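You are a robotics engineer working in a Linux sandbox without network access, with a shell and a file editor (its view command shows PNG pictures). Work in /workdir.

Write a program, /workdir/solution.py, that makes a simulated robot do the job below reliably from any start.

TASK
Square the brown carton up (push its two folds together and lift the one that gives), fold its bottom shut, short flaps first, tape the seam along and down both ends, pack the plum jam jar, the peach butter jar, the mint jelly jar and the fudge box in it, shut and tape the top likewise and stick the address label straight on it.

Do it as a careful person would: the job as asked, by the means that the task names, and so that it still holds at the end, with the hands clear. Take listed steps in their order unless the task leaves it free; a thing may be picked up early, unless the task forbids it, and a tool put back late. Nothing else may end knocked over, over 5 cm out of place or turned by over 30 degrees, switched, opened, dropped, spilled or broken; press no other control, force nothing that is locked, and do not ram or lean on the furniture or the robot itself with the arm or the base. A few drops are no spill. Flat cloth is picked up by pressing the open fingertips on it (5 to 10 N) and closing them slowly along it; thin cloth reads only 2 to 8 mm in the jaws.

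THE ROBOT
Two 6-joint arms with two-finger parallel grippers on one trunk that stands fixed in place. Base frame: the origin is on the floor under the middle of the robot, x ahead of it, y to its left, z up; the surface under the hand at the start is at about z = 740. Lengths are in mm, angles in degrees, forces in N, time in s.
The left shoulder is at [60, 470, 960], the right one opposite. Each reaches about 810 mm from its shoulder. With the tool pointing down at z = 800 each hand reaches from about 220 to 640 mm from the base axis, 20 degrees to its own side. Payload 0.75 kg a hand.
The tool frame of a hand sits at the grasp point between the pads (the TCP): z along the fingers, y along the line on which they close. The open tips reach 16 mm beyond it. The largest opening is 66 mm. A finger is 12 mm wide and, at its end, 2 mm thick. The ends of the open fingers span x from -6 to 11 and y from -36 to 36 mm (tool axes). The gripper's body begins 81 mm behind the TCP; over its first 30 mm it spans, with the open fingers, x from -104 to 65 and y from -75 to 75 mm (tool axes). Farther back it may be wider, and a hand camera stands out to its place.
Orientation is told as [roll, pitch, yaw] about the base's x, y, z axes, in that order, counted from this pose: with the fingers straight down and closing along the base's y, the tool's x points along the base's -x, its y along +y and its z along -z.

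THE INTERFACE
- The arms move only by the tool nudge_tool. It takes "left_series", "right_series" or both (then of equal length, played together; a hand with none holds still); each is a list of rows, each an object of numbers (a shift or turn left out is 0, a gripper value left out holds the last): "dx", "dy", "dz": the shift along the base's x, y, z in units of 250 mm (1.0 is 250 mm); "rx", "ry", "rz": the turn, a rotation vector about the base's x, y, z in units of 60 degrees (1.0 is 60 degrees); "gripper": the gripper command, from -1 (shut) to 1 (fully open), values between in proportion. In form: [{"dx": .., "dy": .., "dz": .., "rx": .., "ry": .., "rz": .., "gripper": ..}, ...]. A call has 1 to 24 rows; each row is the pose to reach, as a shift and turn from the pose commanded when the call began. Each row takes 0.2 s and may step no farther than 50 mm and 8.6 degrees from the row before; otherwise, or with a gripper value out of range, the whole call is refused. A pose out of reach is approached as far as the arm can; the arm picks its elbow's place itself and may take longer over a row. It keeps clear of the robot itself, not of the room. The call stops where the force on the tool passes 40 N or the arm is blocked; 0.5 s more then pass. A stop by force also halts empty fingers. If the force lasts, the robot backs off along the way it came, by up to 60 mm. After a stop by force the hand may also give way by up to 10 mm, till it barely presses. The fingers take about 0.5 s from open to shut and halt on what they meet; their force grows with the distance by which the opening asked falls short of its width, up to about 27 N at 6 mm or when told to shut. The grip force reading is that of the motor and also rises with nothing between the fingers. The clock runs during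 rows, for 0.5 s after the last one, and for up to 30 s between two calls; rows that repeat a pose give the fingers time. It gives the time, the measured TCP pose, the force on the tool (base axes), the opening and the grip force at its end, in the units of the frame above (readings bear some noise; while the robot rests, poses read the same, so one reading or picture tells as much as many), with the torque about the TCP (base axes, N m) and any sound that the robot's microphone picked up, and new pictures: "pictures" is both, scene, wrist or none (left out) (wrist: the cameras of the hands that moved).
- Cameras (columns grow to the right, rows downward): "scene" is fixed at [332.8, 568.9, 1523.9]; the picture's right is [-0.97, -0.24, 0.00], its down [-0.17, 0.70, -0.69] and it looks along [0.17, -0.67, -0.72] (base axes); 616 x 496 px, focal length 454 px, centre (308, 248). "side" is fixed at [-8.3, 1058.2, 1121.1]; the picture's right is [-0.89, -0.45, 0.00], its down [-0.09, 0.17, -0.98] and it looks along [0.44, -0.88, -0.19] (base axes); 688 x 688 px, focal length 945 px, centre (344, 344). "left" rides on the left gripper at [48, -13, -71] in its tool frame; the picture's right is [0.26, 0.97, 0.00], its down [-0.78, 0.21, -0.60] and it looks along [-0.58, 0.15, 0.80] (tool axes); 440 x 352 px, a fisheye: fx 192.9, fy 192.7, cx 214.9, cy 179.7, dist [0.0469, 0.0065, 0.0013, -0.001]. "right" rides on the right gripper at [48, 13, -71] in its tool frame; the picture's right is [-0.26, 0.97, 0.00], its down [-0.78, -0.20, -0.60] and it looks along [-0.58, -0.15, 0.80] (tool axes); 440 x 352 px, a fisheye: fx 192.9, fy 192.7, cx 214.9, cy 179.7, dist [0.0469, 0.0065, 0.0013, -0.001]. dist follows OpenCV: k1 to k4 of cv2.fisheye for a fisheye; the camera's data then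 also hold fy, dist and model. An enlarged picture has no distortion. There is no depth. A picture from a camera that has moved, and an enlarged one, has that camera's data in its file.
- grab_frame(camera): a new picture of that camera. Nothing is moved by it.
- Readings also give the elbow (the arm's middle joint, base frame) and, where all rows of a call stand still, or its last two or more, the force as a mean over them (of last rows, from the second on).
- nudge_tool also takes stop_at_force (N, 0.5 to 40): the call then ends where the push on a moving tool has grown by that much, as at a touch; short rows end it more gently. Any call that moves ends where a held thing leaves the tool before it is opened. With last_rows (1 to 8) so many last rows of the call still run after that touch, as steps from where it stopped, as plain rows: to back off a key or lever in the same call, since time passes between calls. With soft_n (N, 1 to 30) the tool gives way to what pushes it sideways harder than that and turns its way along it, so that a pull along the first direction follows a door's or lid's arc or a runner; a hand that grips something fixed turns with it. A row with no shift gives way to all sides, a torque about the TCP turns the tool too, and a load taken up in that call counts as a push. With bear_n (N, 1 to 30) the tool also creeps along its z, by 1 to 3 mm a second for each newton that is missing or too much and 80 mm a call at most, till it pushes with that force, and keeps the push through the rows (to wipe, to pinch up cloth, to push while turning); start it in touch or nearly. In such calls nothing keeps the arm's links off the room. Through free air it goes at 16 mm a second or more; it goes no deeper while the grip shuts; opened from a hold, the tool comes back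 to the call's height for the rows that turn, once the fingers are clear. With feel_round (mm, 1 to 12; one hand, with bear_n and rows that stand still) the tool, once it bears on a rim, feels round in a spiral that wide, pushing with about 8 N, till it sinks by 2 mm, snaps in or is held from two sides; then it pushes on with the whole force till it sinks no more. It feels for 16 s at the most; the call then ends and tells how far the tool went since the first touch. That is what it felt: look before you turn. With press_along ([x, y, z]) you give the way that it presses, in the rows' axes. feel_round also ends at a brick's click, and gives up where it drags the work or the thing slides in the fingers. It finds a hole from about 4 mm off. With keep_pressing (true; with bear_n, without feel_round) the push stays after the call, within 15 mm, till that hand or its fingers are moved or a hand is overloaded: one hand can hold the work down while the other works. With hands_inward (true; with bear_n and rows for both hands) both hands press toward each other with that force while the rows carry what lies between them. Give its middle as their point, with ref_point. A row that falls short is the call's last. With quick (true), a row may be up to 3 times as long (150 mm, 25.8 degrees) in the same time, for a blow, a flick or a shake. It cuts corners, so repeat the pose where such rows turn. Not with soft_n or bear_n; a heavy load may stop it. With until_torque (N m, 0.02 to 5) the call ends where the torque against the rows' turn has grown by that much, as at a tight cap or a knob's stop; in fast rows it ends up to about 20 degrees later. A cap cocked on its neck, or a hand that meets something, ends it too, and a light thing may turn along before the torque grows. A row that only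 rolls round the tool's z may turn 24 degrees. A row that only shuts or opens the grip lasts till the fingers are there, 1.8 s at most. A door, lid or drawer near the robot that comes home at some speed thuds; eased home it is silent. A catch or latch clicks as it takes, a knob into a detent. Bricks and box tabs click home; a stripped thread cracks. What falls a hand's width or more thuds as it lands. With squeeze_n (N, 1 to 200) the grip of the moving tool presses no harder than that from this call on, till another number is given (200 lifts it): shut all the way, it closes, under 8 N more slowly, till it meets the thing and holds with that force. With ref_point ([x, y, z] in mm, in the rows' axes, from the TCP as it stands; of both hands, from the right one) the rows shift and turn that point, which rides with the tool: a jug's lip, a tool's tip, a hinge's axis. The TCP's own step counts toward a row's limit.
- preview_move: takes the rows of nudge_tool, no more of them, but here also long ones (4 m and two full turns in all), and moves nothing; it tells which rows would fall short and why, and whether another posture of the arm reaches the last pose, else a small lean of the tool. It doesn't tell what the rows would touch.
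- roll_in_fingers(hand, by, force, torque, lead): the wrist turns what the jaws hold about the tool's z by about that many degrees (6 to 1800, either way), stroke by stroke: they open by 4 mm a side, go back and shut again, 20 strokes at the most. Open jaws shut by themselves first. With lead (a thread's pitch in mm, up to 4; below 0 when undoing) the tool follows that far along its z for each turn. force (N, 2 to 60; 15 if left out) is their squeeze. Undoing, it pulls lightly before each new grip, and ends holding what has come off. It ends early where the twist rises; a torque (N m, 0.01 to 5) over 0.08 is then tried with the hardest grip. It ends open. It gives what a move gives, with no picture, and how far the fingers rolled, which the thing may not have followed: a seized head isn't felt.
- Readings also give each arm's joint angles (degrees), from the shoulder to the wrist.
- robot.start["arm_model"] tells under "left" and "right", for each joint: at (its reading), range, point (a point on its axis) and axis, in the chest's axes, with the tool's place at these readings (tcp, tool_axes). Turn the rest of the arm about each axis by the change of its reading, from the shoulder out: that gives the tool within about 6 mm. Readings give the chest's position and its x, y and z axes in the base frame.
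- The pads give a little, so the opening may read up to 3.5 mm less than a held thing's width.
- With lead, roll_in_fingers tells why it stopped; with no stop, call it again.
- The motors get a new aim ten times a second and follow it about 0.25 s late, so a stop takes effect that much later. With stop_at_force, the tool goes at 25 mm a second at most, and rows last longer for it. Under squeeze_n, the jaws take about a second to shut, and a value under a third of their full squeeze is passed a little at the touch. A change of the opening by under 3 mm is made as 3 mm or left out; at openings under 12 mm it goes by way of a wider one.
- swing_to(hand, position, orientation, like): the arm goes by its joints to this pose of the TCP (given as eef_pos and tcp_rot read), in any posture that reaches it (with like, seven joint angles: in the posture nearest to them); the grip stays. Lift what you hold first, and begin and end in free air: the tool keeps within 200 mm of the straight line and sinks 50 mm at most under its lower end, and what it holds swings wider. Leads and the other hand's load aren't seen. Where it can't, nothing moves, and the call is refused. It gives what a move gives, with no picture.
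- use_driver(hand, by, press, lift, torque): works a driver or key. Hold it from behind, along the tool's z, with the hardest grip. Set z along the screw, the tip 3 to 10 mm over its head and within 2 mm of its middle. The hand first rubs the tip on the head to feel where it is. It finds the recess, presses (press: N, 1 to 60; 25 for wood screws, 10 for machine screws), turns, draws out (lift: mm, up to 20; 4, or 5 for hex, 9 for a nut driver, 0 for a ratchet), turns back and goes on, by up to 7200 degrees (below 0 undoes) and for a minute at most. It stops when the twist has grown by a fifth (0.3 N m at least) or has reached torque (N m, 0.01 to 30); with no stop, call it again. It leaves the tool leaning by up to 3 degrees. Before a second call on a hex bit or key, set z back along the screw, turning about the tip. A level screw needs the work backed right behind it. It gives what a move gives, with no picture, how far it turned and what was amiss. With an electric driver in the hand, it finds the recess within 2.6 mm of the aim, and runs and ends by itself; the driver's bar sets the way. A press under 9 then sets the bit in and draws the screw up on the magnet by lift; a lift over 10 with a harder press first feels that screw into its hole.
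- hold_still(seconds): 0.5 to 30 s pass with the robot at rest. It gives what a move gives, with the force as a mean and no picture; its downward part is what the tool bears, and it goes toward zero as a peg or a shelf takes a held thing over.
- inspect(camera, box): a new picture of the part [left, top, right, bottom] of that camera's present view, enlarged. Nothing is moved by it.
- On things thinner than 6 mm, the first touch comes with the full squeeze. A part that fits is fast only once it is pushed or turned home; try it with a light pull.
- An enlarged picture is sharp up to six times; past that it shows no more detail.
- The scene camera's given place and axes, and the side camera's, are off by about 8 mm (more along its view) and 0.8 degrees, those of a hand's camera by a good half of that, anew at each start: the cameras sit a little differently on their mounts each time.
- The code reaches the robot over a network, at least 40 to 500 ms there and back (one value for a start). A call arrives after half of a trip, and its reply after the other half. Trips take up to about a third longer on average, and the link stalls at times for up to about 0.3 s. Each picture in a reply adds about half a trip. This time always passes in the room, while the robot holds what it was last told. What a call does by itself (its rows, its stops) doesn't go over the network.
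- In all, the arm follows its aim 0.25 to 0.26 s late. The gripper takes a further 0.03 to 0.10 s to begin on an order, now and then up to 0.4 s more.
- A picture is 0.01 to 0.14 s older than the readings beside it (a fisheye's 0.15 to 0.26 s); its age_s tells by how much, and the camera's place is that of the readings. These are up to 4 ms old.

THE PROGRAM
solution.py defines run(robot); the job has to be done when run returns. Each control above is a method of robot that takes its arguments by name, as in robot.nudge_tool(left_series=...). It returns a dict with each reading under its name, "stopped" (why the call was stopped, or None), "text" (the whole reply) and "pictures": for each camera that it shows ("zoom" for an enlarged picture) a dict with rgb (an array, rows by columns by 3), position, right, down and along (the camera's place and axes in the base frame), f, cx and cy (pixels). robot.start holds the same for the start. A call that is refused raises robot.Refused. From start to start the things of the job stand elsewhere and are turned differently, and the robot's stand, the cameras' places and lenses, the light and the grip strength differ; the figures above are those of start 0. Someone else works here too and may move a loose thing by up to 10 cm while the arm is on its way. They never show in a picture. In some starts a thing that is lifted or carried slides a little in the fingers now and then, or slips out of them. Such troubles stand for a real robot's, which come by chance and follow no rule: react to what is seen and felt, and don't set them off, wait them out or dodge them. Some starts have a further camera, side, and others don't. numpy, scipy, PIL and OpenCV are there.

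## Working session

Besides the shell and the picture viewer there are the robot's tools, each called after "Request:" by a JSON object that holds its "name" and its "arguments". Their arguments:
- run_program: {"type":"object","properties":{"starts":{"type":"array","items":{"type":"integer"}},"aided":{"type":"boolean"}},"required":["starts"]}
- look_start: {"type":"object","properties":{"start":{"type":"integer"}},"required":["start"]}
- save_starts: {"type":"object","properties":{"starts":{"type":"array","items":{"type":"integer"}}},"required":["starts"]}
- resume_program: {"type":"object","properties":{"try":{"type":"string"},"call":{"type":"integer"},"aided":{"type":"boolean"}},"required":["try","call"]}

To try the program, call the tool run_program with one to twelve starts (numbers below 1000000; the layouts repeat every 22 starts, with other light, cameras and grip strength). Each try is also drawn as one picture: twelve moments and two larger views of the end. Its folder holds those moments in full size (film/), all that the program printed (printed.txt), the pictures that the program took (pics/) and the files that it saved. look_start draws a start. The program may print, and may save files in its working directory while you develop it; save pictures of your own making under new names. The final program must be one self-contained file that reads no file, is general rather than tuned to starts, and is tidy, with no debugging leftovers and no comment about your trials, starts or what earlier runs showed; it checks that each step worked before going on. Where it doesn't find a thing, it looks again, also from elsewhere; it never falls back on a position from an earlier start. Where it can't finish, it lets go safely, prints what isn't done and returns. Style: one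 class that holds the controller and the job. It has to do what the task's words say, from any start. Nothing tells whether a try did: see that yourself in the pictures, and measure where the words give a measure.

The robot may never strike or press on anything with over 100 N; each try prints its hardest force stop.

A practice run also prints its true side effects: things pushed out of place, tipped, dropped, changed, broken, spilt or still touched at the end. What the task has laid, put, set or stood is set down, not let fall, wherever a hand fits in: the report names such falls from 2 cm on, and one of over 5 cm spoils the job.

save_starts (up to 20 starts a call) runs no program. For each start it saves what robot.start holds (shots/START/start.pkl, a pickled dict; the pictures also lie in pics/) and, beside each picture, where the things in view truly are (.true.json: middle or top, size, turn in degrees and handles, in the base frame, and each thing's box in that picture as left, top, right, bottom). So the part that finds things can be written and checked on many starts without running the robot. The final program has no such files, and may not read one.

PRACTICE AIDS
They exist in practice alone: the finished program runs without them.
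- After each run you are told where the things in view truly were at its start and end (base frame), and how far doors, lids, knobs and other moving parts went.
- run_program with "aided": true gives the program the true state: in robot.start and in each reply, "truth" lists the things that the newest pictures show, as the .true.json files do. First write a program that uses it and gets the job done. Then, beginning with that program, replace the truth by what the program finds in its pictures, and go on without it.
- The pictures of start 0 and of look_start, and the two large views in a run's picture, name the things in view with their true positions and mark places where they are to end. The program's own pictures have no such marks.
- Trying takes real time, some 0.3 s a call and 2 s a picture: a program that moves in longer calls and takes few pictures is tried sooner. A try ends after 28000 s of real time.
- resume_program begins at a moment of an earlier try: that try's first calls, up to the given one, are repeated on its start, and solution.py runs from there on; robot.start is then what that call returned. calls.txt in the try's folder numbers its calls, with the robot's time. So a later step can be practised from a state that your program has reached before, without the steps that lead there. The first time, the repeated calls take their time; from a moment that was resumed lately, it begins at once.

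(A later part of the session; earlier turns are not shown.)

```bash
cd /workdir && cat src/d_see.py src/e_fit.py src/j_find.py
```

```text
    # ------------------------------------------------------------------ seeing

    def unhidden(self, view):
        """Where a picture shows the room, and not the fingers or the rim of the lens."""
        rows, columns = view['rgb'].shape[:2]
        mask = np.zeros((rows, columns), np.uint8)
        cv2.circle(mask, (round(view['cx']), round(view['cy'])), 215, 1, -1)
        point, rot = self.true_pose(view['side'], view['joints'])
        for k in (1, -1):
            rings = np.array([[(x * half, k * (view['opening'] / 2 + y), z)
                               for x in (1, 0, -1) for y in (-2, thick)]
                              for z in np.linspace(19, -73, 14)
                              for half, thick in [np.minimum(vec(8, 4) + (16 - z) * vec(.32, .4), 27)]])
            pixels = self.project(view, point + rings @ rot.T).astype(np.int32)
            for pair in zip(pixels, pixels[1:]):
                cv2.fillConvexPoly(mask, cv2.convexHull(np.vstack(pair)), 0)
        return mask.astype(np.float32)

    def tints(self, view):
        """The picture as warmth, redness, brightness and a fourth layer that is 1 where it counts."""
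        if 'tints' not in view:
            red, green, blue = np.moveaxis(np.log(view['rgb'].astype(np.float32) + 6), 2, 0)
            mask, light = self.unhidden(view), (red + green + blue) / 3
            around = cv2.blur(light * mask, (101, 101)) / (cv2.blur(mask, (101, 101)) + 1e-6)
            view['tints'] = np.dstack([red - blue, 1.7 * (.58 * red - green + .42 * blue),
                                       light - around, mask])
        return view['tints'] - np.append(self.table_tint[view['side']], 0).astype(np.float32)

    def sample(self, view, image, points):
        """What an image of this view holds at a two-dimensional array of points."""
        return cv2.remap(image, self.project(view, points).astype(np.float32), None, cv2.INTER_LINEAR)

    def balance_colours(self, views):
        """Takes the table's own tint, as each camera shows it, for neutral."""
        table = level_grid(vec(480, 0, TABLE), 160, 560, 20)
        for side in SIGN:
            seen = np.vstack([self.sample(view, self.tints(view), table).reshape(-1, 4)
                              for view in views if view['side'] == side])
            self.table_tint[side] += np.median(seen[seen[:, 3] > .99, :3], axis=0) * (1, 1, 0)

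    def top_view(self, views, grid):
        """The tints of a level grid of points, from the views that see each point best."""
        total = np.zeros(grid.shape[:2] + (4,))
        for view in views:
            seen = self.sample(view, self.tints(view), grid)
            ray = view['eye'] - grid
            weight = (seen[..., 3] > .99) * (1e5 * ray[..., 2] / np.linalg.norm(ray, axis=2)**3 / 300)**2
            total += seen * weight[..., None]
        return (total[..., :3] / (total[..., 3:] + 1e-9)).astype(np.float32)

    @staticmethod
    def likeness(top, shapes, yaw, step):
        """For each point of a top view, how well a pattern laid there correlates with it."""
        size = max(math.hypot(abs(x) + a, abs(y) + b) + r for x, y, a, b, r, _ in shapes) + 12
        grid = level_grid(0, size, size, step) @ rz(yaw)
        pattern, mask = np.zeros(grid.shape, np.float32), np.zeros(grid.shape[:2], np.float32)
        for *shape, tint in shapes:
            distance = outside(grid, *shape)
            pattern += np.clip(.5 - distance / (step + 1), 0, 1)[..., None] * (tint - pattern)
            mask = np.maximum(mask, distance < size / 8)
        mask /= mask.sum()
        pattern -= (pattern * mask[..., None]).sum((0, 1))
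        product = sum(cv2.filter2D(top[..., i], -1, pattern[..., i] * mask) for i in range(3))
        variance = (cv2.filter2D(top * top, -1, mask) - cv2.filter2D(top, -1, mask)**2).sum(2)
        expected = (pattern**2 * mask[..., None]).sum()
        return product / np.sqrt(expected * (np.maximum(variance, 0) + expected / 8))

    def match_pattern(self, name, views, centre, span, yaws, step, avoid=()):
        """The (likeness, place, yaw) that fits a thing's pattern best within a span of a centre."""
        margin = 225 if name == CARTON else 175 if name == GUN else 100
        grid = level_grid(vec(*centre[:2], 0), span[0] + margin, span[1] + margin, step)
        allowed = outside(grid, *centre[:2], *span, 0) <= 0
        for place in avoid:
            allowed &= outside(grid, *place[:2], 0, 0, 45) > 0
        layers = [(self.top_view(views, grid + Z * z), shapes) for z, shapes in PATTERNS[name]]
        if name in JARS:  # a lid is bright right out to its rim
            rim = np.abs(outside(level_grid(0, 25, 25, step), 0, 0, 0, 0, 20.5)) < 3.5
            allowed &= cv2.filter2D(layers[0][0][..., 2], -1, rim / rim.sum()) > -.2
        best = -1, centre, 0
        for yaw in yaws:
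            fits = allowed * np.mean([self.likeness(*layer, yaw, step) for layer in layers], axis=0)
            if fits.max() > best[0]:
                best = fits.max(), grid[np.unravel_index(fits.argmax(), fits.shape)], yaw
        return best

    def locate(self, name, views, centre, span, yaws, avoid=()):
        """The same, first roughly and then to the millimetre."""
        step = 5 if name in (CARTON, GUN) else 3
        _, centre, yaw = self.match_pattern(name, views, centre, span, yaws, step, avoid)
        yaws = [0] if name in JARS else yaw + np.arange(-6, 6.1, 1.5)
        fit, centre, yaw = self.match_pattern(name, views, centre, (9, 9), yaws, step / 3)
        return fit, vec(*centre[:2], PATTERNS[name][0][0]), yaw

    def clear_of_hands(self, view):
        """Where a picture shows neither hand."""
        mask, side = self.tints(view)[..., 3].copy(), SIDE[-SIGN[view['side']]]
        other = hand_outline(side, self.true_pose(side, view['other']), 30)
        if ((other - view['eye']) @ view['axes'][:, 2]).min() > 30:
            cv2.fillConvexPoly(mask, cv2.convexHull(self.project(view, other).astype(np.int32)), 0)
        return mask

    def evidence(self, view, colour):
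        """Per pixel: 1 where it has the colour, -1 where it has not, 0 where a hand hides it."""
        warmth, redness, _, seen = np.moveaxis(self.tints(view), 2, 0)
        red = np.clip((redness - .45) / .15, -1, 1)
        warm = np.clip((warmth - .55 * colour[0]) / .12, -1, 1)
        found = red if colour == RED else np.minimum(warm, -red)
        return seen * np.maximum(found, -self.clear_of_hands(view))

    def outline_score(self, views, solids, margin):
        """A function that tells how well the outlines of (colour, corners) solids fit the views.

        The views are resampled as plain cameras that frame the given solids with a margin.
        """
        frames, colours = [], sorted({colour for colour, _ in solids})
        for view in views:
            rays = np.vstack([corners for _, corners in solids]) - view['eye']
            along = unit(unit(rays).mean(0))
            right = unit(np.cross(view['axes'][:, 1], along))
            axes = np.c_[right, np.cross(along, right), along]
            focal = 160 / min(np.abs(rays @ axes[:, :2] / (rays @ axes[:, 2:])).max() + margin, 1.7)
            grid = view['eye'] + level_grid(Z * focal, 160, 160, 1).swapaxes(0, 1) @ axes.T
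            layers = [self.sample(view, self.evidence(view, colour), grid) for colour in colours]
            for layer in layers:
                known = np.abs(layer)
                layer -= .6 * known * cv2.blur(layer, (21, 21)) / (cv2.blur(known, (21, 21)) + 1e-3)
            frames.append((view['eye'], axes, focal, layers))

        def score(solids):
            total = area = 0
            for eye, axes, focal, layers in frames:
                canvas = np.zeros((321, 321), np.uint8)
                for colour, corners in solids:
                    local = (corners - eye) @ axes
                    pixels = 16 * (local[:, :2] * focal / np.maximum(local[:, 2:], 5) + 160)
                    cv2.fillConvexPoly(canvas, cv2.convexHull(pixels.astype(np.int32)),
                                       colours.index(colour) + 1, shift=4)
                for i, layer in enumerate(layers):
                    covered = layer[canvas == i + 1]
                    total, area = total + covered.sum(), area + np.abs(covered).sum()
            return total, total / (area + 1)
        return score

    def edge_score(self, views, blur):
        """A function that tells how well the visible edges of panels lie on edges in the views."""
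        slopes, along = [], np.linspace(.06, .94, 9)[:, None]
        for view in views:
            smooth = cv2.GaussianBlur(self.tints(view)[..., :3], (0, 0), blur) * blur
            down, right = np.gradient(smooth, axis=(0, 1))
            slopes.append(np.dstack([(right**2).sum(2), 2 * (right * down).sum(2), (down**2).sum(2),
                                     cv2.erode(self.clear_of_hands(view), np.ones((5, 5)))]))

        def score(panels):
            begin, end = (panels[:, corners].reshape(-1, 1, 3) for corners in ([0, 0, 3, 3], [1, 2, 1, 2]))
            points, sides = begin + (end - begin) * along, panels[:, 1:3] - panels[:, :1]
            normals = unit(np.cross(sides[:, :1], sides[:, 1:]))
            to_panel = np.linalg.inv(np.concatenate([sides, normals], 1))
            local, total = (points.reshape(-1, 3) - panels[:, :1]) @ to_panel, 0
            for view, slope in zip(views, slopes):
                eye = (view['eye'] - panels[:, :1]) @ to_panel
                hit = eye + (local - eye) * eye[..., 2:] / (eye - local + 1e-9)[..., 2:]
                hidden = ((local[..., 2] * np.sign(eye[..., 2]) < -1)
                          & (np.abs(hit[..., :2] - .5).max(-1) < .495)).any(0)
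                pixels = self.project(view, points).astype(np.float32)
                dx, dy = np.moveaxis(np.gradient(pixels, axis=1), 2, 0)
                xx, xy, yy, seen = np.moveaxis(cv2.remap(slope, pixels, None, cv2.INTER_LINEAR), 2, 0)
                length = np.hypot(dx, dy) + 1e-6
                across = np.sqrt(np.abs(xx * dy * dy - xy * dx * dy + yy * dx * dx)) / length
                total += (seen * length * (across / (across + .1) - .25)).ravel() @ ~hidden
            return total
        return score

    @staticmethod
    def best_fit(score, start, steps):
        """Improves the first values of `start`, as many as there are steps."""
        x, rest = start[:len(steps)], start[len(steps):]
        for scale in (1, .3):
            simplex = x + np.vstack([0 * steps, np.diag(steps * scale)])
            x = minimize(lambda x: -score(np.r_[x, rest]), x, method='Nelder-Mead', options={
                'initial_simplex': simplex, 'xatol': .15, 'fatol': math.inf, 'maxfev': 500}).x
        return np.r_[x, rest]

    def fit_carton(self, views, shape):
        """How well a shape fits, the best values for its panels, and how purely brown they are.

        The outline finds the carton; the edges then give its flaps and its exact place.
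        """
        centre, yaw = self.things[CARTON]
        frame = carton_panels('inverted', *centre[:2], yaw, *LIKELY['inverted'][0])
        outline = self.outline_score(views, [(BROWN, panel) for panel in frame], .25)
        rough, fine = self.edge_score(views, 1.8), self.edge_score(views, .8)

        def brown(x, part=0):
            return outline([(BROWN, panel) for panel in carton_panels(shape, *x)])[part]

        def near(x):
            return brown(x) / 40 + rough(carton_panels(shape, *x))

        def exact(x):
            return fine(carton_panels(shape, *x)) - (x[3]**2 / 2 if len(x) > 4 else 0)

        steps = vec(20, 20, 12, 12)[:4 if shape == 'tube' else 3]
        tried = [vec(centre[0] + x, centre[1] + y, yaw + turn, *rest)
                 for x, y, turn, rest in itertools.product(
                     (0, -55, 55), (0, -55, 55), (0, -30, 30, -60, 60, 90), LIKELY[shape])]
        starts = [max(tried[:len(LIKELY[shape])], key=brown)] + sorted(tried, key=brown)[-3:]
        fits = [self.best_fit(brown, start, steps) for start in starts]
        x = max((np.r_[x[:2], yaw + wrap(x[2] - yaw, 180), x[3:]] for x in fits), key=near)
        for part in (.25, .15):
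            for i in range(4, len(x)):
                x = max((np.r_[x[:i], bend, x[i + 1:]] for bend in range(-15, 121 if i > 5 else 94, 3)),
                        key=near)
            x = self.best_fit(near, x, steps * part)
        x = self.best_fit(exact, x, vec(2, 2, 1, 1.5, 3, 3, 3, 3)[:len(x)])
        return near(x), x, brown(x, 1)

    def fit_gun(self, view):
        """How the hand holds the gun, and how purely the gun's colours fill its outline."""
        point, rot = self.true_pose('right', view['joints'])

        def grip(x):
            return x[:3], from_rotvec(x[3:]) @ GUN_GRIP[1]

        def solids(x):
            place, turn = grip(x)
            return [(colour, point + (corners - place) @ turn @ rot.T) for colour, corners in GUN_SOLIDS]

        def fit(x):
            return score(solids(x))[0] - 240 * np.log1p(((x - usual) / spread)**2).sum()

        usual, spread = vec(40, 0, -2, 0, -4, 0), vec(80, 3.5, 3.5, 2.5, 5, 80)
        score = self.outline_score([view], solids(usual), .1)
        tried = [usual + (u, 0, 0, 0, pivot, turn) for u, pivot, turn in itertools.product(
            (-16, -8, 0, 8), (-20, -10, 0, 10), (0, 8, 16))]
        x = self.best_fit(fit, max(tried, key=fit), vec(5, 2, 3, 2, 4, 4))
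        return grip(x), score(solids(x))[1]

    # ------------------------------------------------------------------ finding things

    def tour(self, side, stations):
        """Pictures from those of these joint angles that the arm can get to."""
        views = []
        for q in stations:
            if self.hand_room(side, q) > 35 and self.sweeps_clear(side, self.aim[side], q):
                with contextlib.suppress(self.robot.Refused):
                    self.swing_joints(side, q)
                    views.append(self.look(side))
        return views

    def survey(self):
        """Looks round with both hands, calibrates the arms from the pictures and finds all things."""
        views = []
        for side in SIGN:
            self.swing_joints(side, TOUR[-1])
        for aside, margin in ((0, .12), (8, .06), (-8, 0)):
            for side in SIGN:
                views += self.tour(side, TOUR + aside * vec(1, 0, 0, 0, 0, 1))
            if self.calibrate(views) > 300:
                self.balance_colours(views)
                if self.find_all(views) > margin:
                    return True
        raise Unfinished('not all things for the job were found')

    def find_all(self, views):
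        """Notes where each thing is; gives by how much the poorest find is better than needed."""
        fits = {}
        for name in (CARTON, GUN, LABEL, FUDGE):
            fits[name], centre, yaw = self.locate(name, views, *WHOLE_TABLE, range(0, 360, 10))
            self.put(name, centre, wrap(yaw))
        lids = []
        for _ in range(7):
            lids.append(self.locate(JARS[0], views, *WHOLE_TABLE, [0], [lid[1] for lid in lids]))
        lids = [(fit - (self.clearance(vec(*centre[:2], TABLE)[None], JARS) < 10), centre,
                 self.glass_tint(views, centre)) for fit, centre, _ in lids]
        for name in JARS:
            fits[name], centre = max(((fit + min(.1, .45 - math.dist(tint, GLASS[name])), centre)
                                      for fit, centre, tint in lids), key=lambda jar: jar[0])
            self.put(name, centre, 0)
        self.things[CARTON][0][2] = TABLE
        self.table = self.top_view(views, TABLE_GRID)
        self.trace('! found', *[f'{name[:4]} {fit:.2f}' for name, fit in fits.items()])
        return min(fit - LIKENESS[name] for name, fit in fits.items())

    def glass_tint(self, views, centre):
        """The tint of a jar's contents, as the views show it from the side."""
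        seen = [np.ones((1, 4))]
        for view in views:
            toward = view['eye'] - centre
            wall = np.array([[vec(*centre[:2], z) + rz(bearing(toward) + a) @ X * 25
                              for a in range(-30, 31, 15)] for z in range(750, 791, 8)])
            if unit(toward)[2] < .8 and np.linalg.norm(toward) < 650:
                seen.append(self.sample(view, self.tints(view), wall).reshape(-1, 4))
        seen = np.vstack(seen)
        seen = seen[seen[:, 3] > .99, :3]
        return np.median(seen[seen[:, 2] <= np.percentile(seen[:, 2], 60)], axis=0)

    def put(self, name, centre, yaw):
        self.things[name] = centre, yaw
        if name == LABEL:
            self.things[FEEDER] = centre + rz(yaw) @ Y * 26, yaw

    def is_bare(self, spot):
        """Whether the survey showed nothing but table round this spot."""
        tints = self.table[outside(TABLE_GRID, *spot[:2], 0, 0, 55) < 0]
        return (np.abs(tints) > (.15, .15, .3)).any(1).mean() < .1

    def still_there(self, name, side):
        """Looks at a thing from where the hand is. False if it has moved; it is then found anew."""
        centre, yaw = self.things[name]
        yaws = [0] if name in JARS else yaw + vec(-6, 0, 6)
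        fit, seen, turn = self.locate(name, [self.look(side)], centre, (9, 9), yaws)
        self.trace('! seen', name, round(fit, 2), seen - centre, turn - yaw)
        if fit > LIKENESS[name] and np.linalg.norm((seen - centre)[:2]) < 12:
            if self.pose(side)[0][2] > seen[2] + 90:
                self.put(name, seen, turn)
            return True
        self.rise(side)
        self.search(name, side)
        return False

    def search(self, name, side):
        """Finds a thing again: near where it was, from above, or else anywhere on the table."""
        centre, yaw = self.things[name]
        others = [self.things[other][0] for other in JARS if other != name]
        yaws = [0] if name in JARS else yaw + np.arange(0, 360, 10)
        views, area = [], (centre, (130, 130))
        for turn in (0, 50, -50, None):
            if turn is None:
                views, area = views + self.tour(side, TOUR), WHOLE_TABLE
            else:
                heading = bearing(centre - SHOULDER[side]) + turn
                point = vec(*centre[:2], 1010) - rz(heading) @ X * 50
                self.swing(side, within_reach(side, (point, hand(heading, 75))))
                self.grip(side, 66)
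                views.append(self.look(side))
            fit, seen, turned = self.locate(name, views, *area, yaws, others)
            self.trace('! searched', name, round(fit, 2), seen - centre, turned - yaw)
            if fit > LIKENESS[name] + .08:
                return self.put(name, seen, turned)
        raise Unfinished(f'the {name} was not found again')

    def watch(self, sides, turn=0):
        """Takes the hands to where they see the carton whole, from above and past their fingers."""
        centre = self.things[CARTON][0]
        target = vec(min(centre[0], 430), .7 * centre[1], TABLE + BLOCKS[self.shape][0][-1] * .55)
        for side in sides:
            heading = turn - 60 * SIGN[side]
            rot = hand(heading, 60)
            eye = target - hand(heading, 51)[:, 2] * 400
            self.swing(side, within_reach(side, (eye - rot @ vec(48, 0, -71), rot)))
        self.move(**{side: [self.shifted(side, 0, 66)] for side in sides})

    def find_carton(self, *shapes, sides=tuple(SIGN)):
        """Sees which of these shapes the carton has, where it is and how it is bent."""
        if self.seen_at == self.reply['time'] and self.shape in shapes:
            return self.things[CARTON]
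        self.views = []
        for turn in (0, 20, -20):
            self.watch(sides, turn)
            self.views += [self.look(side) for side in sides]
            _, x, purity, shape = max((self.fit_carton(self.views, shape) + (shape,) for shape in shapes),
                                      key=lambda fit: fit[0])
            self.trace('! carton', shape, x[:4], x[4:].round(), round(purity, 2))
            if purity > (.3 if shape == 'upright' else .6):
                self.shape, self.skew, self.bends = shape, np.r_[x, 0][3], x[4:]
                self.things[CARTON], self.seen_at = (vec(*x[:2], RIMS[shape]), x[2]), self.reply['time']
                return self.things[CARTON]
        raise Unfinished('the carton was not found as it should be')

    def measure_gun(self):
        grip, purity = self.fit_gun(self.look('right'))
        self.trace('! grip', grip[0], to_rotvec(grip[1] @ GUN_GRIP[1].T), round(purity, 2))
        if purity > .5:
            pivot = to_rotvec(grip[1] @ GUN_GRIP[1].T)[1]
            self.gun_grip = grip[0] * (1, 0, 1), ry(pivot) @ GUN_GRIP[1]
```

```bash
cd /workdir && cat src/m_pack.py src/x_job.py; cat exp/dev.py; cat final mk
```

```text
    # ------------------------------------------------------------------ packing

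    def grasp(self, name, heading, flatter):
        """The pose that holds an item, and the one to come at it from.

        A jar is come at level, so that the fingers centre it, the box from above.
        """
        box, rot = name == FUDGE, hand(heading, PACK_PITCH - flatter)
        point = (vec(*self.things[name][0][:2], TABLE + (31 if box else 51))
                 + rz(heading) @ X * 6 * box - rot[:, 2] * 8)
        return (point, rot), (point - 45 * unit(rot[:, 2] * (1, 1, box or flatter < 0)), rot)

    def grasp_cost(self, name, side, heading, flatter):
        poses = self.grasp(name, heading, flatter)
        joints = [self.postures(side, pose)[0] for pose in poses]
        if reach(side, *poses[0]) > 590 or min(map(joint_room, joints)) < 5:
            return math.inf
        outline = np.vstack([hand_outline(side, pose, 66) for pose in poses])
        room = min(self.clearance(outline, [name]), outline[:, 2].min() - TABLE + 10,
                   np.maximum(outline[:, 0] - PLATFORM[0], outline[:, 2] - PLATFORM[1]).min())
        return (4 * max(0, 15 - room) + 2 * abs(flatter) + 25 * self.askew(name, heading)
                + 2 * max(0, 22 - min(q[4] for q in joints)) + max(abs(q[3]) for q in joints) / 20
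                + abs(joints[0][5]) / 20 + reach(side, poses[0][0], DOWN) / 20)

    def askew(self, name, heading):
        return name == FUDGE and abs(wrap(self.things[name][1] - heading, 180)) > 7

    def jars_of(self, side):
        """The jars that an arm has packed, or that stand on its side for it to pack."""
        return {jar for jar in JARS if self.packed.get(jar) == side
                or self.things[jar][0][1] * SIGN[side] > 100 and jar not in self.packed}

    def choose_grasp(self, name):
        """The arm, and the heading and flatness of its hand, that suit an item best."""
        sides = [side for side in SIGN if name == FUDGE or len(self.jars_of(side) - {name}) < 2]
        ways = itertools.product(sides, wrap(self.things[name][1] + np.arange(0, 360, 15)),
                                 (0, 8, 16, 28, -28))
        way = min(ways, key=lambda way: self.grasp_cost(name, *way))
        if self.grasp_cost(name, *way) == math.inf:
            raise Unfinished(f'the {name} is out of reach')
        return way

    def holds(self, side, name):
        return abs(self.opening(side) - WIDTHS[name] + 1) < (6 if name == GUN else 4)

    def come_to(self, name, side, near, flipped=False):
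        """Brings the open hand to a pose near a thing, looking on the way whether that stays put."""
        point, rot = near()
        self.swing(side, within_reach(side, (vec(*point[:2], 925), rot)), flipped=flipped)
        self.grip(side, 66)
        if not self.still_there(name, side):
            return False
        point, rot = near()
        self.go(side, within_reach(side, (vec(*point[:2], max(point[2], 838)), rot)))
        if not self.still_there(name, side):
            return False
        self.go(side, within_reach(side, near()))
        self.settle(side)
        return True

    def turn_box(self, side, heading):
        """Turns the fudge box where it lies, till it points along a heading."""
        def pose(turned, up=0):
            centre, yaw = self.things[FUDGE]
            turn = wrap(heading - yaw, 180)
            rot = within_reach(side, (centre, hand(wrap(yaw + turn / 2, 180) + turn * (turned - .5))))[1]
            return tips_at(vec(*centre[:2], TABLE + 19 + up), rot)

        if self.come_to(FUDGE, side, lambda: pose(0, 45)):
            self.go(side, pose(0), speed=40)
            self.grip(side, 0, squeeze_n=8)
            self.go(side, pose(.3), pose(.6), pose(1))
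            self.trace('turned', heading)
            self.let_go(side, 66)
            self.things[FUDGE] = self.things[FUDGE][0], heading

    def pick(self, name):
        """Takes an item up. Gives the arm, and the heading and flatness of its hand."""
        for _ in range(6):
            side, heading, flatter = self.choose_grasp(name)
            if self.askew(name, heading):
                self.turn_box(side, heading)
            elif (self.come_to(name, side, lambda: self.grasp(name, heading, flatter)[1])
                  and not self.askew(name, heading)):
                break
            self.rise(side)
        else:
            raise Mishap(f'the {name} could not be got at')
        grasp = self.grasp(name, heading, flatter)[0]
        self.go(side, grasp, speed=60)
        self.grip(side, 0, squeeze_n=10 if name == FUDGE else 200)
        self.trace('picked', name, heading, flatter)
        expect(self.holds(side, name), f'the {name} was not gripped')
        self.payload[side], self.held, self.way_back = .1 if name == FUDGE else .2, (name, side), [grasp]
        foot = vec(*self.things[name][0][:2], TABLE)
        aside = max([0 * X] + [rz(a) @ X * 10 for a in range(0, 360, 45)],
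                    key=lambda shift: min(40, self.clearance((foot + shift)[None], [name])))
        self.carry(self.shifted(side, aside + Z * 15), speed=40)
        return side, heading, flatter

    def carry(self, *waypoints, speed=150):
        """Moves the held item on, noting the way back and checking that it is still held."""
        name, side = self.held
        for waypoint in waypoints:
            self.go(side, within_reach(side, waypoint), speed=speed)
            self.way_back.insert(0, self.goal(side))
            expect(self.holds(side, name), f'the {name} slipped')

    def carry_over(self, end, turn):
        """Lifts the held item and takes it level to a pose, turning by this angle on the way."""
        point, rot = self.goal(self.held[1])
        lifted = vec(*point[:2], end[0][2])
        self.carry((lifted, rot), ((lifted + end[0]) / 2, rz(turn / 2) @ rot), end)

    def set_down(self, point, opening):
        name, side = self.held
        self.lower(side, point[2])
        self.trace('down')
        expect(self.holds(side, name) and math.dist(self.pose(side)[0], point) < 16,
               f'the {name} did not get to its place')
        self.let_go(side, opening)
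        self.held = None

    def in_lane(self, name, centre):
        """Whether an item here would be in the way of the work on the carton."""
        if centre[0] < 605 and abs(centre[1] - self.work_place()[1]) < 270:
            return True
        return self.shape == 'flat' and block_distance(self.swept, BLOCKS[name], centre, 0) < 25

    def free_spot(self, name, side):
        """A bare place aside, handy for this arm and near the item."""
        centre = self.things[name][0]
        spots = [vec(x, y * SIGN[side], TABLE) for x in range(420, 641, 20) for y in range(200, 561, 20)]
        return min(spots, key=lambda spot: (
            1000 * (self.in_lane(name, spot) or not self.is_bare(spot))
            + 10 * max(0, 90 - self.clearance(spot[None], [name]))
            + abs(np.linalg.norm((spot - SHOULDER[side])[:2]) - 550)
            + np.linalg.norm(spot - centre) / 5))

    def set_aside(self, name, side, heading, flatter):
        """Carries the held item to a free spot and turns it for a good grasp."""
        old, spot = self.things[name], self.free_spot(name, side)

        def cost(new):
            self.things[name] = spot, new
            return (self.grasp_cost(name, side, new, flatter) + self.grasp_cost(name, side, new, 0)
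                    + abs(new - heading) / 15)

        new = min(range(-90, 91, 15), key=cost)
        point, rot = self.grasp(name, new, flatter)[0]
        self.things[name] = old
        self.trace('! aside', name, spot)
        self.carry_over((point + Z * 95, rot), new - heading)
        self.carry((point + Z * 15, rot))
        self.set_down(point - Z, 66)
        self.things[name] = spot, new
        self.rise(side)

    def clear_lane(self):
        self.widen_gap()
        self.plan_squaring()
        for name in ITEMS:
            if self.in_lane(name, self.things[name][0]):
                self.set_aside(name, *self.pick(name))
        return True

    def put_in(self, name, side, heading):
        """Takes the held item in at the far side, where the hand fits, and over to its slot."""
        (centre, yaw), k = self.things[CARTON], SIGN[side]
        level = self.way_back[-1][0][2] + 7

        def place(x, y):
            return centre + rz(yaw) @ vec(x, -k * y, 0)

        def pose(x, y, above, turn):
            rot = hand(yaw - k * (90 - turn), PACK_PITCH)
            return within_reach(side, (vec(*(place(x, y) - rot[:, 2] * 8)[:2], level + above), rot))

        jars = list(self.packed.values()).count(side)
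        if name == FUDGE:
            entry, x, y, turn = 31, 6 * (jars == 1), 27, 0
        else:
            entry, x, y, turn = 37, 120 * jars - 60, 36, 90 * jars - 45
        self.carry_over(pose(0, entry, 200, 0), yaw - k * 90 - heading)
        self.carry(pose(0, entry, 178, 0), speed=60)
        self.settle(side, within=3)
        self.carry(pose(0, entry, 48, 0), speed=70)
        self.trace('in')
        self.carry(pose(x, y, 8, turn), speed=40)
        self.set_down(pose(x, y, -2, turn)[0], WIDTHS[name] + 8)
        self.packed[name], self.things[name] = side, (place(x, y), yaw + 90)
        self.go(side, pose(x * .8, entry, 35, turn * .8), pose(0, entry, 55, 0), speed=50)
        self.go(side, pose(0, entry, 150, 0))
        self.shift(side, vec(-40, k * 170, 20), 66)

    def pack(self, name):
        if name not in self.packed:
            self.find_carton('upright')
            side, heading, flatter = self.pick(name)
            if flatter:
                self.set_aside(name, side, heading, flatter)
            else:
                self.put_in(name, side, heading)
        return name in self.packed

    def put_item_back(self):
        """After a mishap: takes the item back the way it came, unless it has left the fingers."""
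        (name, side), self.held = self.held, None
        if self.holds(side, name):
            point, rot = self.way_back.pop()
            self.go(side, *self.way_back, (point + Z * 8, rot), speed=70)
            self.lower(side, point[2] - 1)
            self.let_go(side, 66)
        elif self.shape == 'upright' and self.over_carton(side):
            self.packed[name], self.things[name] = side, (self.tips(side), 0)

    # ------------------------------------------------------------------ the job

    def recover(self):
        """After a mishap: puts down what is held and takes both hands clear."""
        if self.held and self.held[0] != GUN:
            with contextlib.suppress(Mishap):
                self.put_item_back()
        self.back_off('left')
        if self.held and self.holds('right', GUN):
            with contextlib.suppress(Mishap):
                self.rise('right', self.things[CARTON][0][2] + 280)
                self.go('right', self.roller_at(0, 120, 45), speed=80)
                self.put_gun_back()
        self.held = None
        self.back_off('right')

    def achieve(self, step, *arguments):
        """Repeats a step, which looks before it acts, until it finds its work done."""
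        trouble = 'it did not work out'
        for self.tries in range(7):
            try:
                if step(*arguments):
                    return
            except (Mishap, self.robot.Refused) as mishap:
                trouble = str(mishap)
                self.trace('! MISHAP', mishap)
                self.recover()
        raise Unfinished(trouble)

    def steps(self):
        return [('find the things', self.survey),
                ('clear the middle of the table', self.clear_lane),
                ('square the carton up', self.square_up),
                ('stand it bottom up', self.stand_up),
                ('fold the short bottom flaps', self.fold_short_flaps),
                ('shut and tape the bottom', self.seal, 'inverted', self.shut_bottom),
                ('tip the carton on its end', self.tip_over, 'inverted', 'lying'),
                ('turn it upright', self.tip_over, 'lying', 'upright'),
                *[(f'pack the {name}', self.pack, name) for name in ITEMS],
                ('shut and tape the top', self.seal, 'upright', self.shut_top),
                ('stick the label on', self.stick_label)]

    def do_job(self):
        steps = self.steps()
        try:
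            while steps:
                self.achieve(*steps[0][1:])
                del steps[0]
            print('The carton is packed, taped and labelled.')
        except Unfinished as trouble:
            self.recover()
            print(f'Stopped, as {trouble}. Not done:', '; '.join(step[0] for step in steps))

import pickle, base64, json, time, zlib, traceback
np.set_printoptions(precision=1, suppress=True, linewidth=170)
V=vec; K=tuple(SIGN.items()); TN={GUN:'red tape gun'}
class Tap:
    def __init__(s,r,b): s.r,s.b=r,b
    def __getattr__(s,n):
        f=getattr(s.r,n)
        if n in('start','Refused'): return f
        def g(**k):
            o=f(**k)
            if o.get('pictures'): s.b.note(o)
            return o
        return g
def log(*a):
    with open('log.txt','a') as f: print(' '.join(' '.join(map(str,a)).split()),file=f)
class Dev(CartonPacker):
    SPY=()
    SKIP=('robot','reply','truth','fresh','views','saved')
    def __init__(self, robot):
        if 'left_eef_pos' not in robot.start: robot.start.update(robot.hold_still(seconds=.5))
        self.truth={}; self.fresh={}; self.saved=[]; self.step=''
        super().__init__(Tap(robot,self)); self.note(robot.start)
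        if ST: self.__dict__.update(pickle.loads(zlib.decompress(base64.b64decode(ST)))); self.seen_at=None
    def state(self, tag):
        d={k:v for k,v in self.__dict__.items() if k not in self.SKIP}
        with open('state.txt','a') as f: f.write(json.dumps([tag,self.reply['time'],base64.b64encode(zlib.compress(pickle.dumps(d))).decode()])+'\n')
    def note(self, r):
        t=r.get('truth') or []
        if isinstance(t,dict): t=t['things']
        self.fresh={x['name']:x for x in t}; self.truth.update(self.fresh)
    def look(self,side):
        v=super().look(side); self.saved.append(dict(v,truth=dict(self.fresh),step=self.step,time=self.reply['time'],things=dict(self.things),by=traceback.extract_stack()[-2].name)); return v
    def plan_rows(self, paths, speed, turn):
        for s in paths:
            m=max(reach(s,*w[:2]) for w in paths[s])
            if m>604: log('  ! far',s,round(m))
        rows=super().plan_rows(paths,speed,turn)
        for s in paths:
            q=min((r[s][0] for r in rows),key=joint_room)
            if joint_room(q)<1: log('  ! limit',s,q)
            if min(abs(r[s][0][4]) for r in rows)<8: log('  ! singular',s)
        return rows
    def extra(self):
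        x=[l[:110] for l in self.reply['text'].split('\n') if l and not l.startswith(('left_','right_','time','chest')) and 'joints allow' not in l and 'stops so far' not in l and not (l.startswith('heard') and self.payload['right']>.4 and 'thud' not in l)]
        if x: log('  !',[f.name+':%d'%f.lineno for f in traceback.extract_stack() if f.name not in('go','move','both','shift','grip','extra','swing','swing_joints','run_steps','call','carry','lower','rise','let_go','roll')][-1],x)
    def call(self,*a,**k):
        super().call(*a,**k); self.extra()
    def trace(self, *tag):
        if self.SPY and self.step in self.SPY and not str(tag[0]).startswith(('!','room','floor','dragged')):
            self.zoom('scene',V(*self.things[CARTON][0][:2],830),260); t=self.fresh
            if CARTON in t: c,a=carton_truth(t,self.shape,self.things[CARTON][1]); tag+=('C',c[:2].round(),a,'t%g'%t[CARTON]['tilt'])
            if self.step=='open': tag+=tuple('w%.0f'%(180-x['now'] if 'back' in n else x['now']) for n,x in t.items() if n.endswith('wall'))[:1]
        if str(tag[0]).startswith('! '): return log(*tag)
        log(*tag,*['| %s e%s F%s o%.0f'%(s[0],np.round(self.pose(s)[0]-self.goal(s)[0]).astype(int),np.round(self.force(s)).astype(int),self.opening(s)) for s in SIGN])
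    def snap(self, cam): return self.robot.grab_frame(camera=cam)
    def zoom(self, cam, p, half):
        c=self.cams.get(cam)
        if not c: return
        d=np.asarray(p,float)-c['position']; z=d@c['along']
        u=c['cx']+c['f']*(d@c['right'])/z; v=c['cy']+c['f']*(d@c['down'])/z; h=c['f']*half/z; H,W=2*c['cy'],2*c['cx']; hw=h*W/H
        return self.robot.inspect(camera=cam,box=[int(max(0,u-hw)),int(max(0,v-h)),int(min(W,u+hw)),int(min(H,v+h))])
    def angles(self,t): return ' '.join('%s=%g'%(''.join(w[0] for w in n.split()[2:]),x['now']) for n,x in sorted(t.items()) if 'now' in x)
    def tape_report(b,l):
        W=rz(b.things[CARTON][1]); log(np.round(l).astype(int),'p%.1f'%b.roller_push(),'e',np.round(W.T@(b.pose('right')[0]-b.goal('right')[0])).astype(int),'F%.0f'%b.force('right')[2],''.join(s[0] for s in b.sounds))
    gauge=V(0,0,0)
    def own(b,c): return rz(b.gauge[2])@V(*c)+(*b.gauge[:2],0)
    def find_all(b,views):
        ok=super().find_all(views); t=b.truth; ns=[n for n in ITEMS+(LABEL,) if n in t]
        if len(ns)>2:
            b.gauge=least_squares(lambda x:np.ravel([(rz(x[2])@V(*t[n]['centre'])-b.things[n][0])[:2]+x[:2] for n in ns]),V(0,0,0),loss='cauchy',f_scale=2).x
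            log('gauge',b.gauge,*[n[:4]+str(np.round(b.things[n][0]-b.own(t[TN.get(n,n)]['centre']))[:2].astype(int)) for n in ITEMS+(LABEL,GUN) if TN.get(n,n) in t])
        return ok
    def calibrate(b,views):
        n=super().calibrate(views); log('inliers',n,b.errors['left'][:6],b.errors['right'][:6]); return n
    def still_there(b,n,side):
        ok=super().still_there(n,side); t=b.fresh.get(TN.get(n,n)); b.saved[-1]['name']=n
        if t: log('   err',(b.things[n][0]-b.own(t['centre']))[:2],'' if n in JARS else '%.0f'%wrap(b.things[n][1]-t['yaw']-b.gauge[2],180))
        return ok
    def find_carton(b,*shapes,**k):
        n=len(b.saved); t={}
        try: return super().find_carton(*shapes,**k)
        finally:
            for v in b.saved[n:]: t.update(v['truth']); v['shape']=b.shape; v['shapes']=shapes; v['all']=t; v['fit']=b.things[CARTON],b.bends
            if CARTON in t:
                sh,x=truth_of(b,b.saved[-1]); c=V(*x[:2],RIMS[sh]); a=x[2]
                log('   err',(rz(-a)@(b.things[CARTON][0]-c))[:2],'%.1f'%(b.things[CARTON][1]-a),'true',x[3:].round(),*[m[:4]+str(np.round(rz(-a)@(b.own(t[m]['centre'])-c)).astype(int))+str(t[m]['tilt'] or '') for m in ITEMS+(LABEL,) if m in t and np.linalg.norm(V(*t[m]['centre'])-c)<130])
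    TAGS='survey lane open stand short bottom tip1 tip2 plum peach mint fudge top label'.split()
    def run_steps(self,first=None,last=None):
        if not ST: self.cams={c:{k:v for k,v in p.items() if k!='rgb'} for c,p in self.robot.start['pictures'].items() if c in('scene','side')}
        st=list(zip(self.TAGS,self.steps())); names=self.TAGS
        try:
            for n,f in st[names.index(first or names[0]):names.index(last or names[-1])+1]:
                self.step=n; log('==',n,round(self.reply['time'])); self.achieve(*f[1:]); self.state(n)
            print('through',n,round(self.reply['time'])); log('== THROUGH',round(self.reply['time']))
        except Exception as e:
            print('FAILED in',self.step,repr(e)[:120]); log('FAILED',repr(e)[:150],[f.name+':%d'%f.lineno for f in traceback.extract_tb(e.__traceback__)][1:7]); self.snap('scene'); self.snap('left'); self.snap('right')
        finally:
            for i in range(0,len(self.saved),60): pickle.dump(dict(views=self.saved[i:i+60],errors=self.errors,tint=self.table_tint,gauge=self.gauge),open('views%s.pkl'%(i//60 or ''),'wb'))
    FAR=False
    def seal(b,shape,shut):
        ok=super().seal(shape,shut)
        if ok and b.FAR: b.far_look()
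        return ok
    def far_look(b):
        c,yaw=b.things[CARTON]; rot=hand(yaw+135,50); eye=c+rz(yaw)@V(101,0,-30)-hand(yaw+135,41)[:,2]*290
        with contextlib.suppress(Mishap):
            b.swing('right',within_reach('right',(eye-rot@V(48,0,-71),rot))); b.look('right')
    def recover(self):
        self.snap('scene'); super().recover()
def truth_of(b,v):
    t=v['all']; sh=v['shape']; (c0,a0),_=v['fit']
    if CARTON not in t: return None
    c,a=carton_truth(t,sh,a0); c=Dev.own(b,c); a+=b.gauge[2]
    w=[x['now'] if 'back' not in n else 180-x['now'] for n,x in t.items() if n.endswith('wall')]
    if sh=='tube': return sh,V(*c[:2],a,90-w[0] if w else np.nan)
    if sh in('flat','lying'): return sh,V(*c[:2],a)
    f=rz(-a)@(Dev.own(b,t[CARTON]['centre'])-c); skew=0
    if w:
        skew=(90-w[0])*(-1 if sh=='upright' else 1); c=c-rz(a)@X*f[1]*math.sin(math.radians(skew))
    bends=np.full(4,np.nan)
    for n,x in t.items():
        if n.endswith('bottom flap' if sh=='inverted' else 'top flap'):
            p=rz(-a)@(Dev.own(b,x['centre'])-c)
            bends[(0 if p[1]>0 else 1) if 'front' in n or 'back' in n else (2 if p[0]<0 else 3)]=x['now']
    return sh,np.r_[c[:2],a,skew,bends]
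def carton_truth(t,shape,near):
    f=t[CARTON]; c=V(*f['centre']); a=f['yaw']+90
    if shape=='flat': return V(*c[:2],TABLE)+rz(a)@V(0,-72,0),wrap(a)
    if shape=='tube': return V(*c[:2],TABLE),wrap(a)
    if shape=='lying':
        w=[V(*x['centre']) for n,x in t.items() if n in(CARTON,CARTON+' back wall')]
        if len(w)==2: a=bearing((w[0]-w[1])[:2])+90; a=near+wrap(a-near,180); c=(w[0]+w[1])/2
        else: a=near; c=c+rz(a)@Y*74.5*np.sign((V(400,0,0)-c)@rz(a)@Y)
        c=c+rz(a)@X*36; return V(*c[:2],946),a
    up=shape=='upright'; c=c+rz(a)@X*(-74.5 if up else 74.5)
    return V(*c[:2],840 if up else 911),near+wrap(a-90-near,180)
RG=rz(180)@DOWN
def gun_truth(t,G0):
    t=t.get('red tape gun')
    if not t or 'handles' not in t: return None
    H=V(*t['handles'][0]); d=V(*t['centre'])-H
    def f(x):
        G=Rotation.from_rotvec(x).as_matrix()@G0
        return np.r_[G@V(94.3,17.2,0)-d,(math.degrees(math.acos(G[2,2]))-t['tilt'])*1.5,x*.5]
    r=least_squares(f,V(.01,.01,.01)); return H,Rotation.from_rotvec(r.x).as_matrix()@G0
def chk(tag,s,poses,kg=0,n=6):
    ps=[poses[0][:2]]+[blend(a,b,(i+1)/n) for a,b in zip(poses,poses[1:]) for i in range(n)]; o=[]
    for q in inverse(s,*ps[0]):
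        qs=[q]
        for p in ps[1:]: qs.append(min((x+360*np.round((qs[-1]-x)/360) for x in inverse(s,*p)),key=lambda x:np.abs(x-qs[-1]).sum()))
        o.append('room %d bend %d'%(min(map(joint_room,qs)),min(abs(q[4]) for q in qs)))
    print(tag,s,'reach %d load %.1f'%(max(reach(s,*p) for p in ps),max(shoulder_load(inverse(s,*p)[0],kg) for p in ps)),'| A',o[0],'| B',o[1])
#!/usr/bin/env python3
# builds the final solution.py from src (development lines stripped)
import glob,re,ast,sys
s=''.join(open(f).read() for f in sorted(glob.glob('/workdir/src/[a-y]_*.py')))
tree=ast.parse(s); drop=set()
for n in ast.walk(tree):
    if isinstance(n,ast.Expr) and isinstance(n.value,ast.Call) and isinstance(n.value.func,ast.Attribute) and n.value.func.attr in('trace','tape_report'):
        drop|=set(range(n.lineno,n.end_lineno+1))
s=''.join(l for i,l in enumerate(s.splitlines(True),1) if i not in drop)
s=s.rstrip('\n')+'\n\n\ndef run(robot):\n    CartonPacker(robot).do_job()\n'
ast.parse(s); open(sys.argv[1] if sys.argv[1:] else '/workdir/solution.py','w').write(s)
print(len(s.splitlines()),'lines; longest',max(map(len,s.splitlines())))
#!/bin/bash
# usage: ./mk CLASS [first [last [run start tag]]]   builds a dev solution.py; prints the call number to resume from
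cd /workdir; cat src/[a-y]_*.py > solution.py
python3 - "$@" >> solution.py <<'P'
import json,sys,glob
a=sys.argv[1:]+['']*6; st=None
if a[3]:
    d='/workdir/runs/%03d_start%s'%(int(a[3]),a[4])
    tag,t,st=[x for x in map(json.loads,open(d+'/state.txt')) if str(x[0])==a[5]][-1]
    n=[l.split()[0] for l in open(d+'/calls.txt') if l.split()[0].isdigit() and float(l.split()[1])<=t+.051][-1]
    print('resume',d,n,file=sys.stderr)
print('\nST=',repr(st)); print(open('/workdir/exp/dev.py').read())
print(open(a[0]).read() if a[0].endswith('.py') else 'def run(robot): %s(robot).run_steps(%r,%r)'%tuple(a[:3]))
P
python3 -c "import ast;ast.parse(open('/workdir/solution.py').read())"
```

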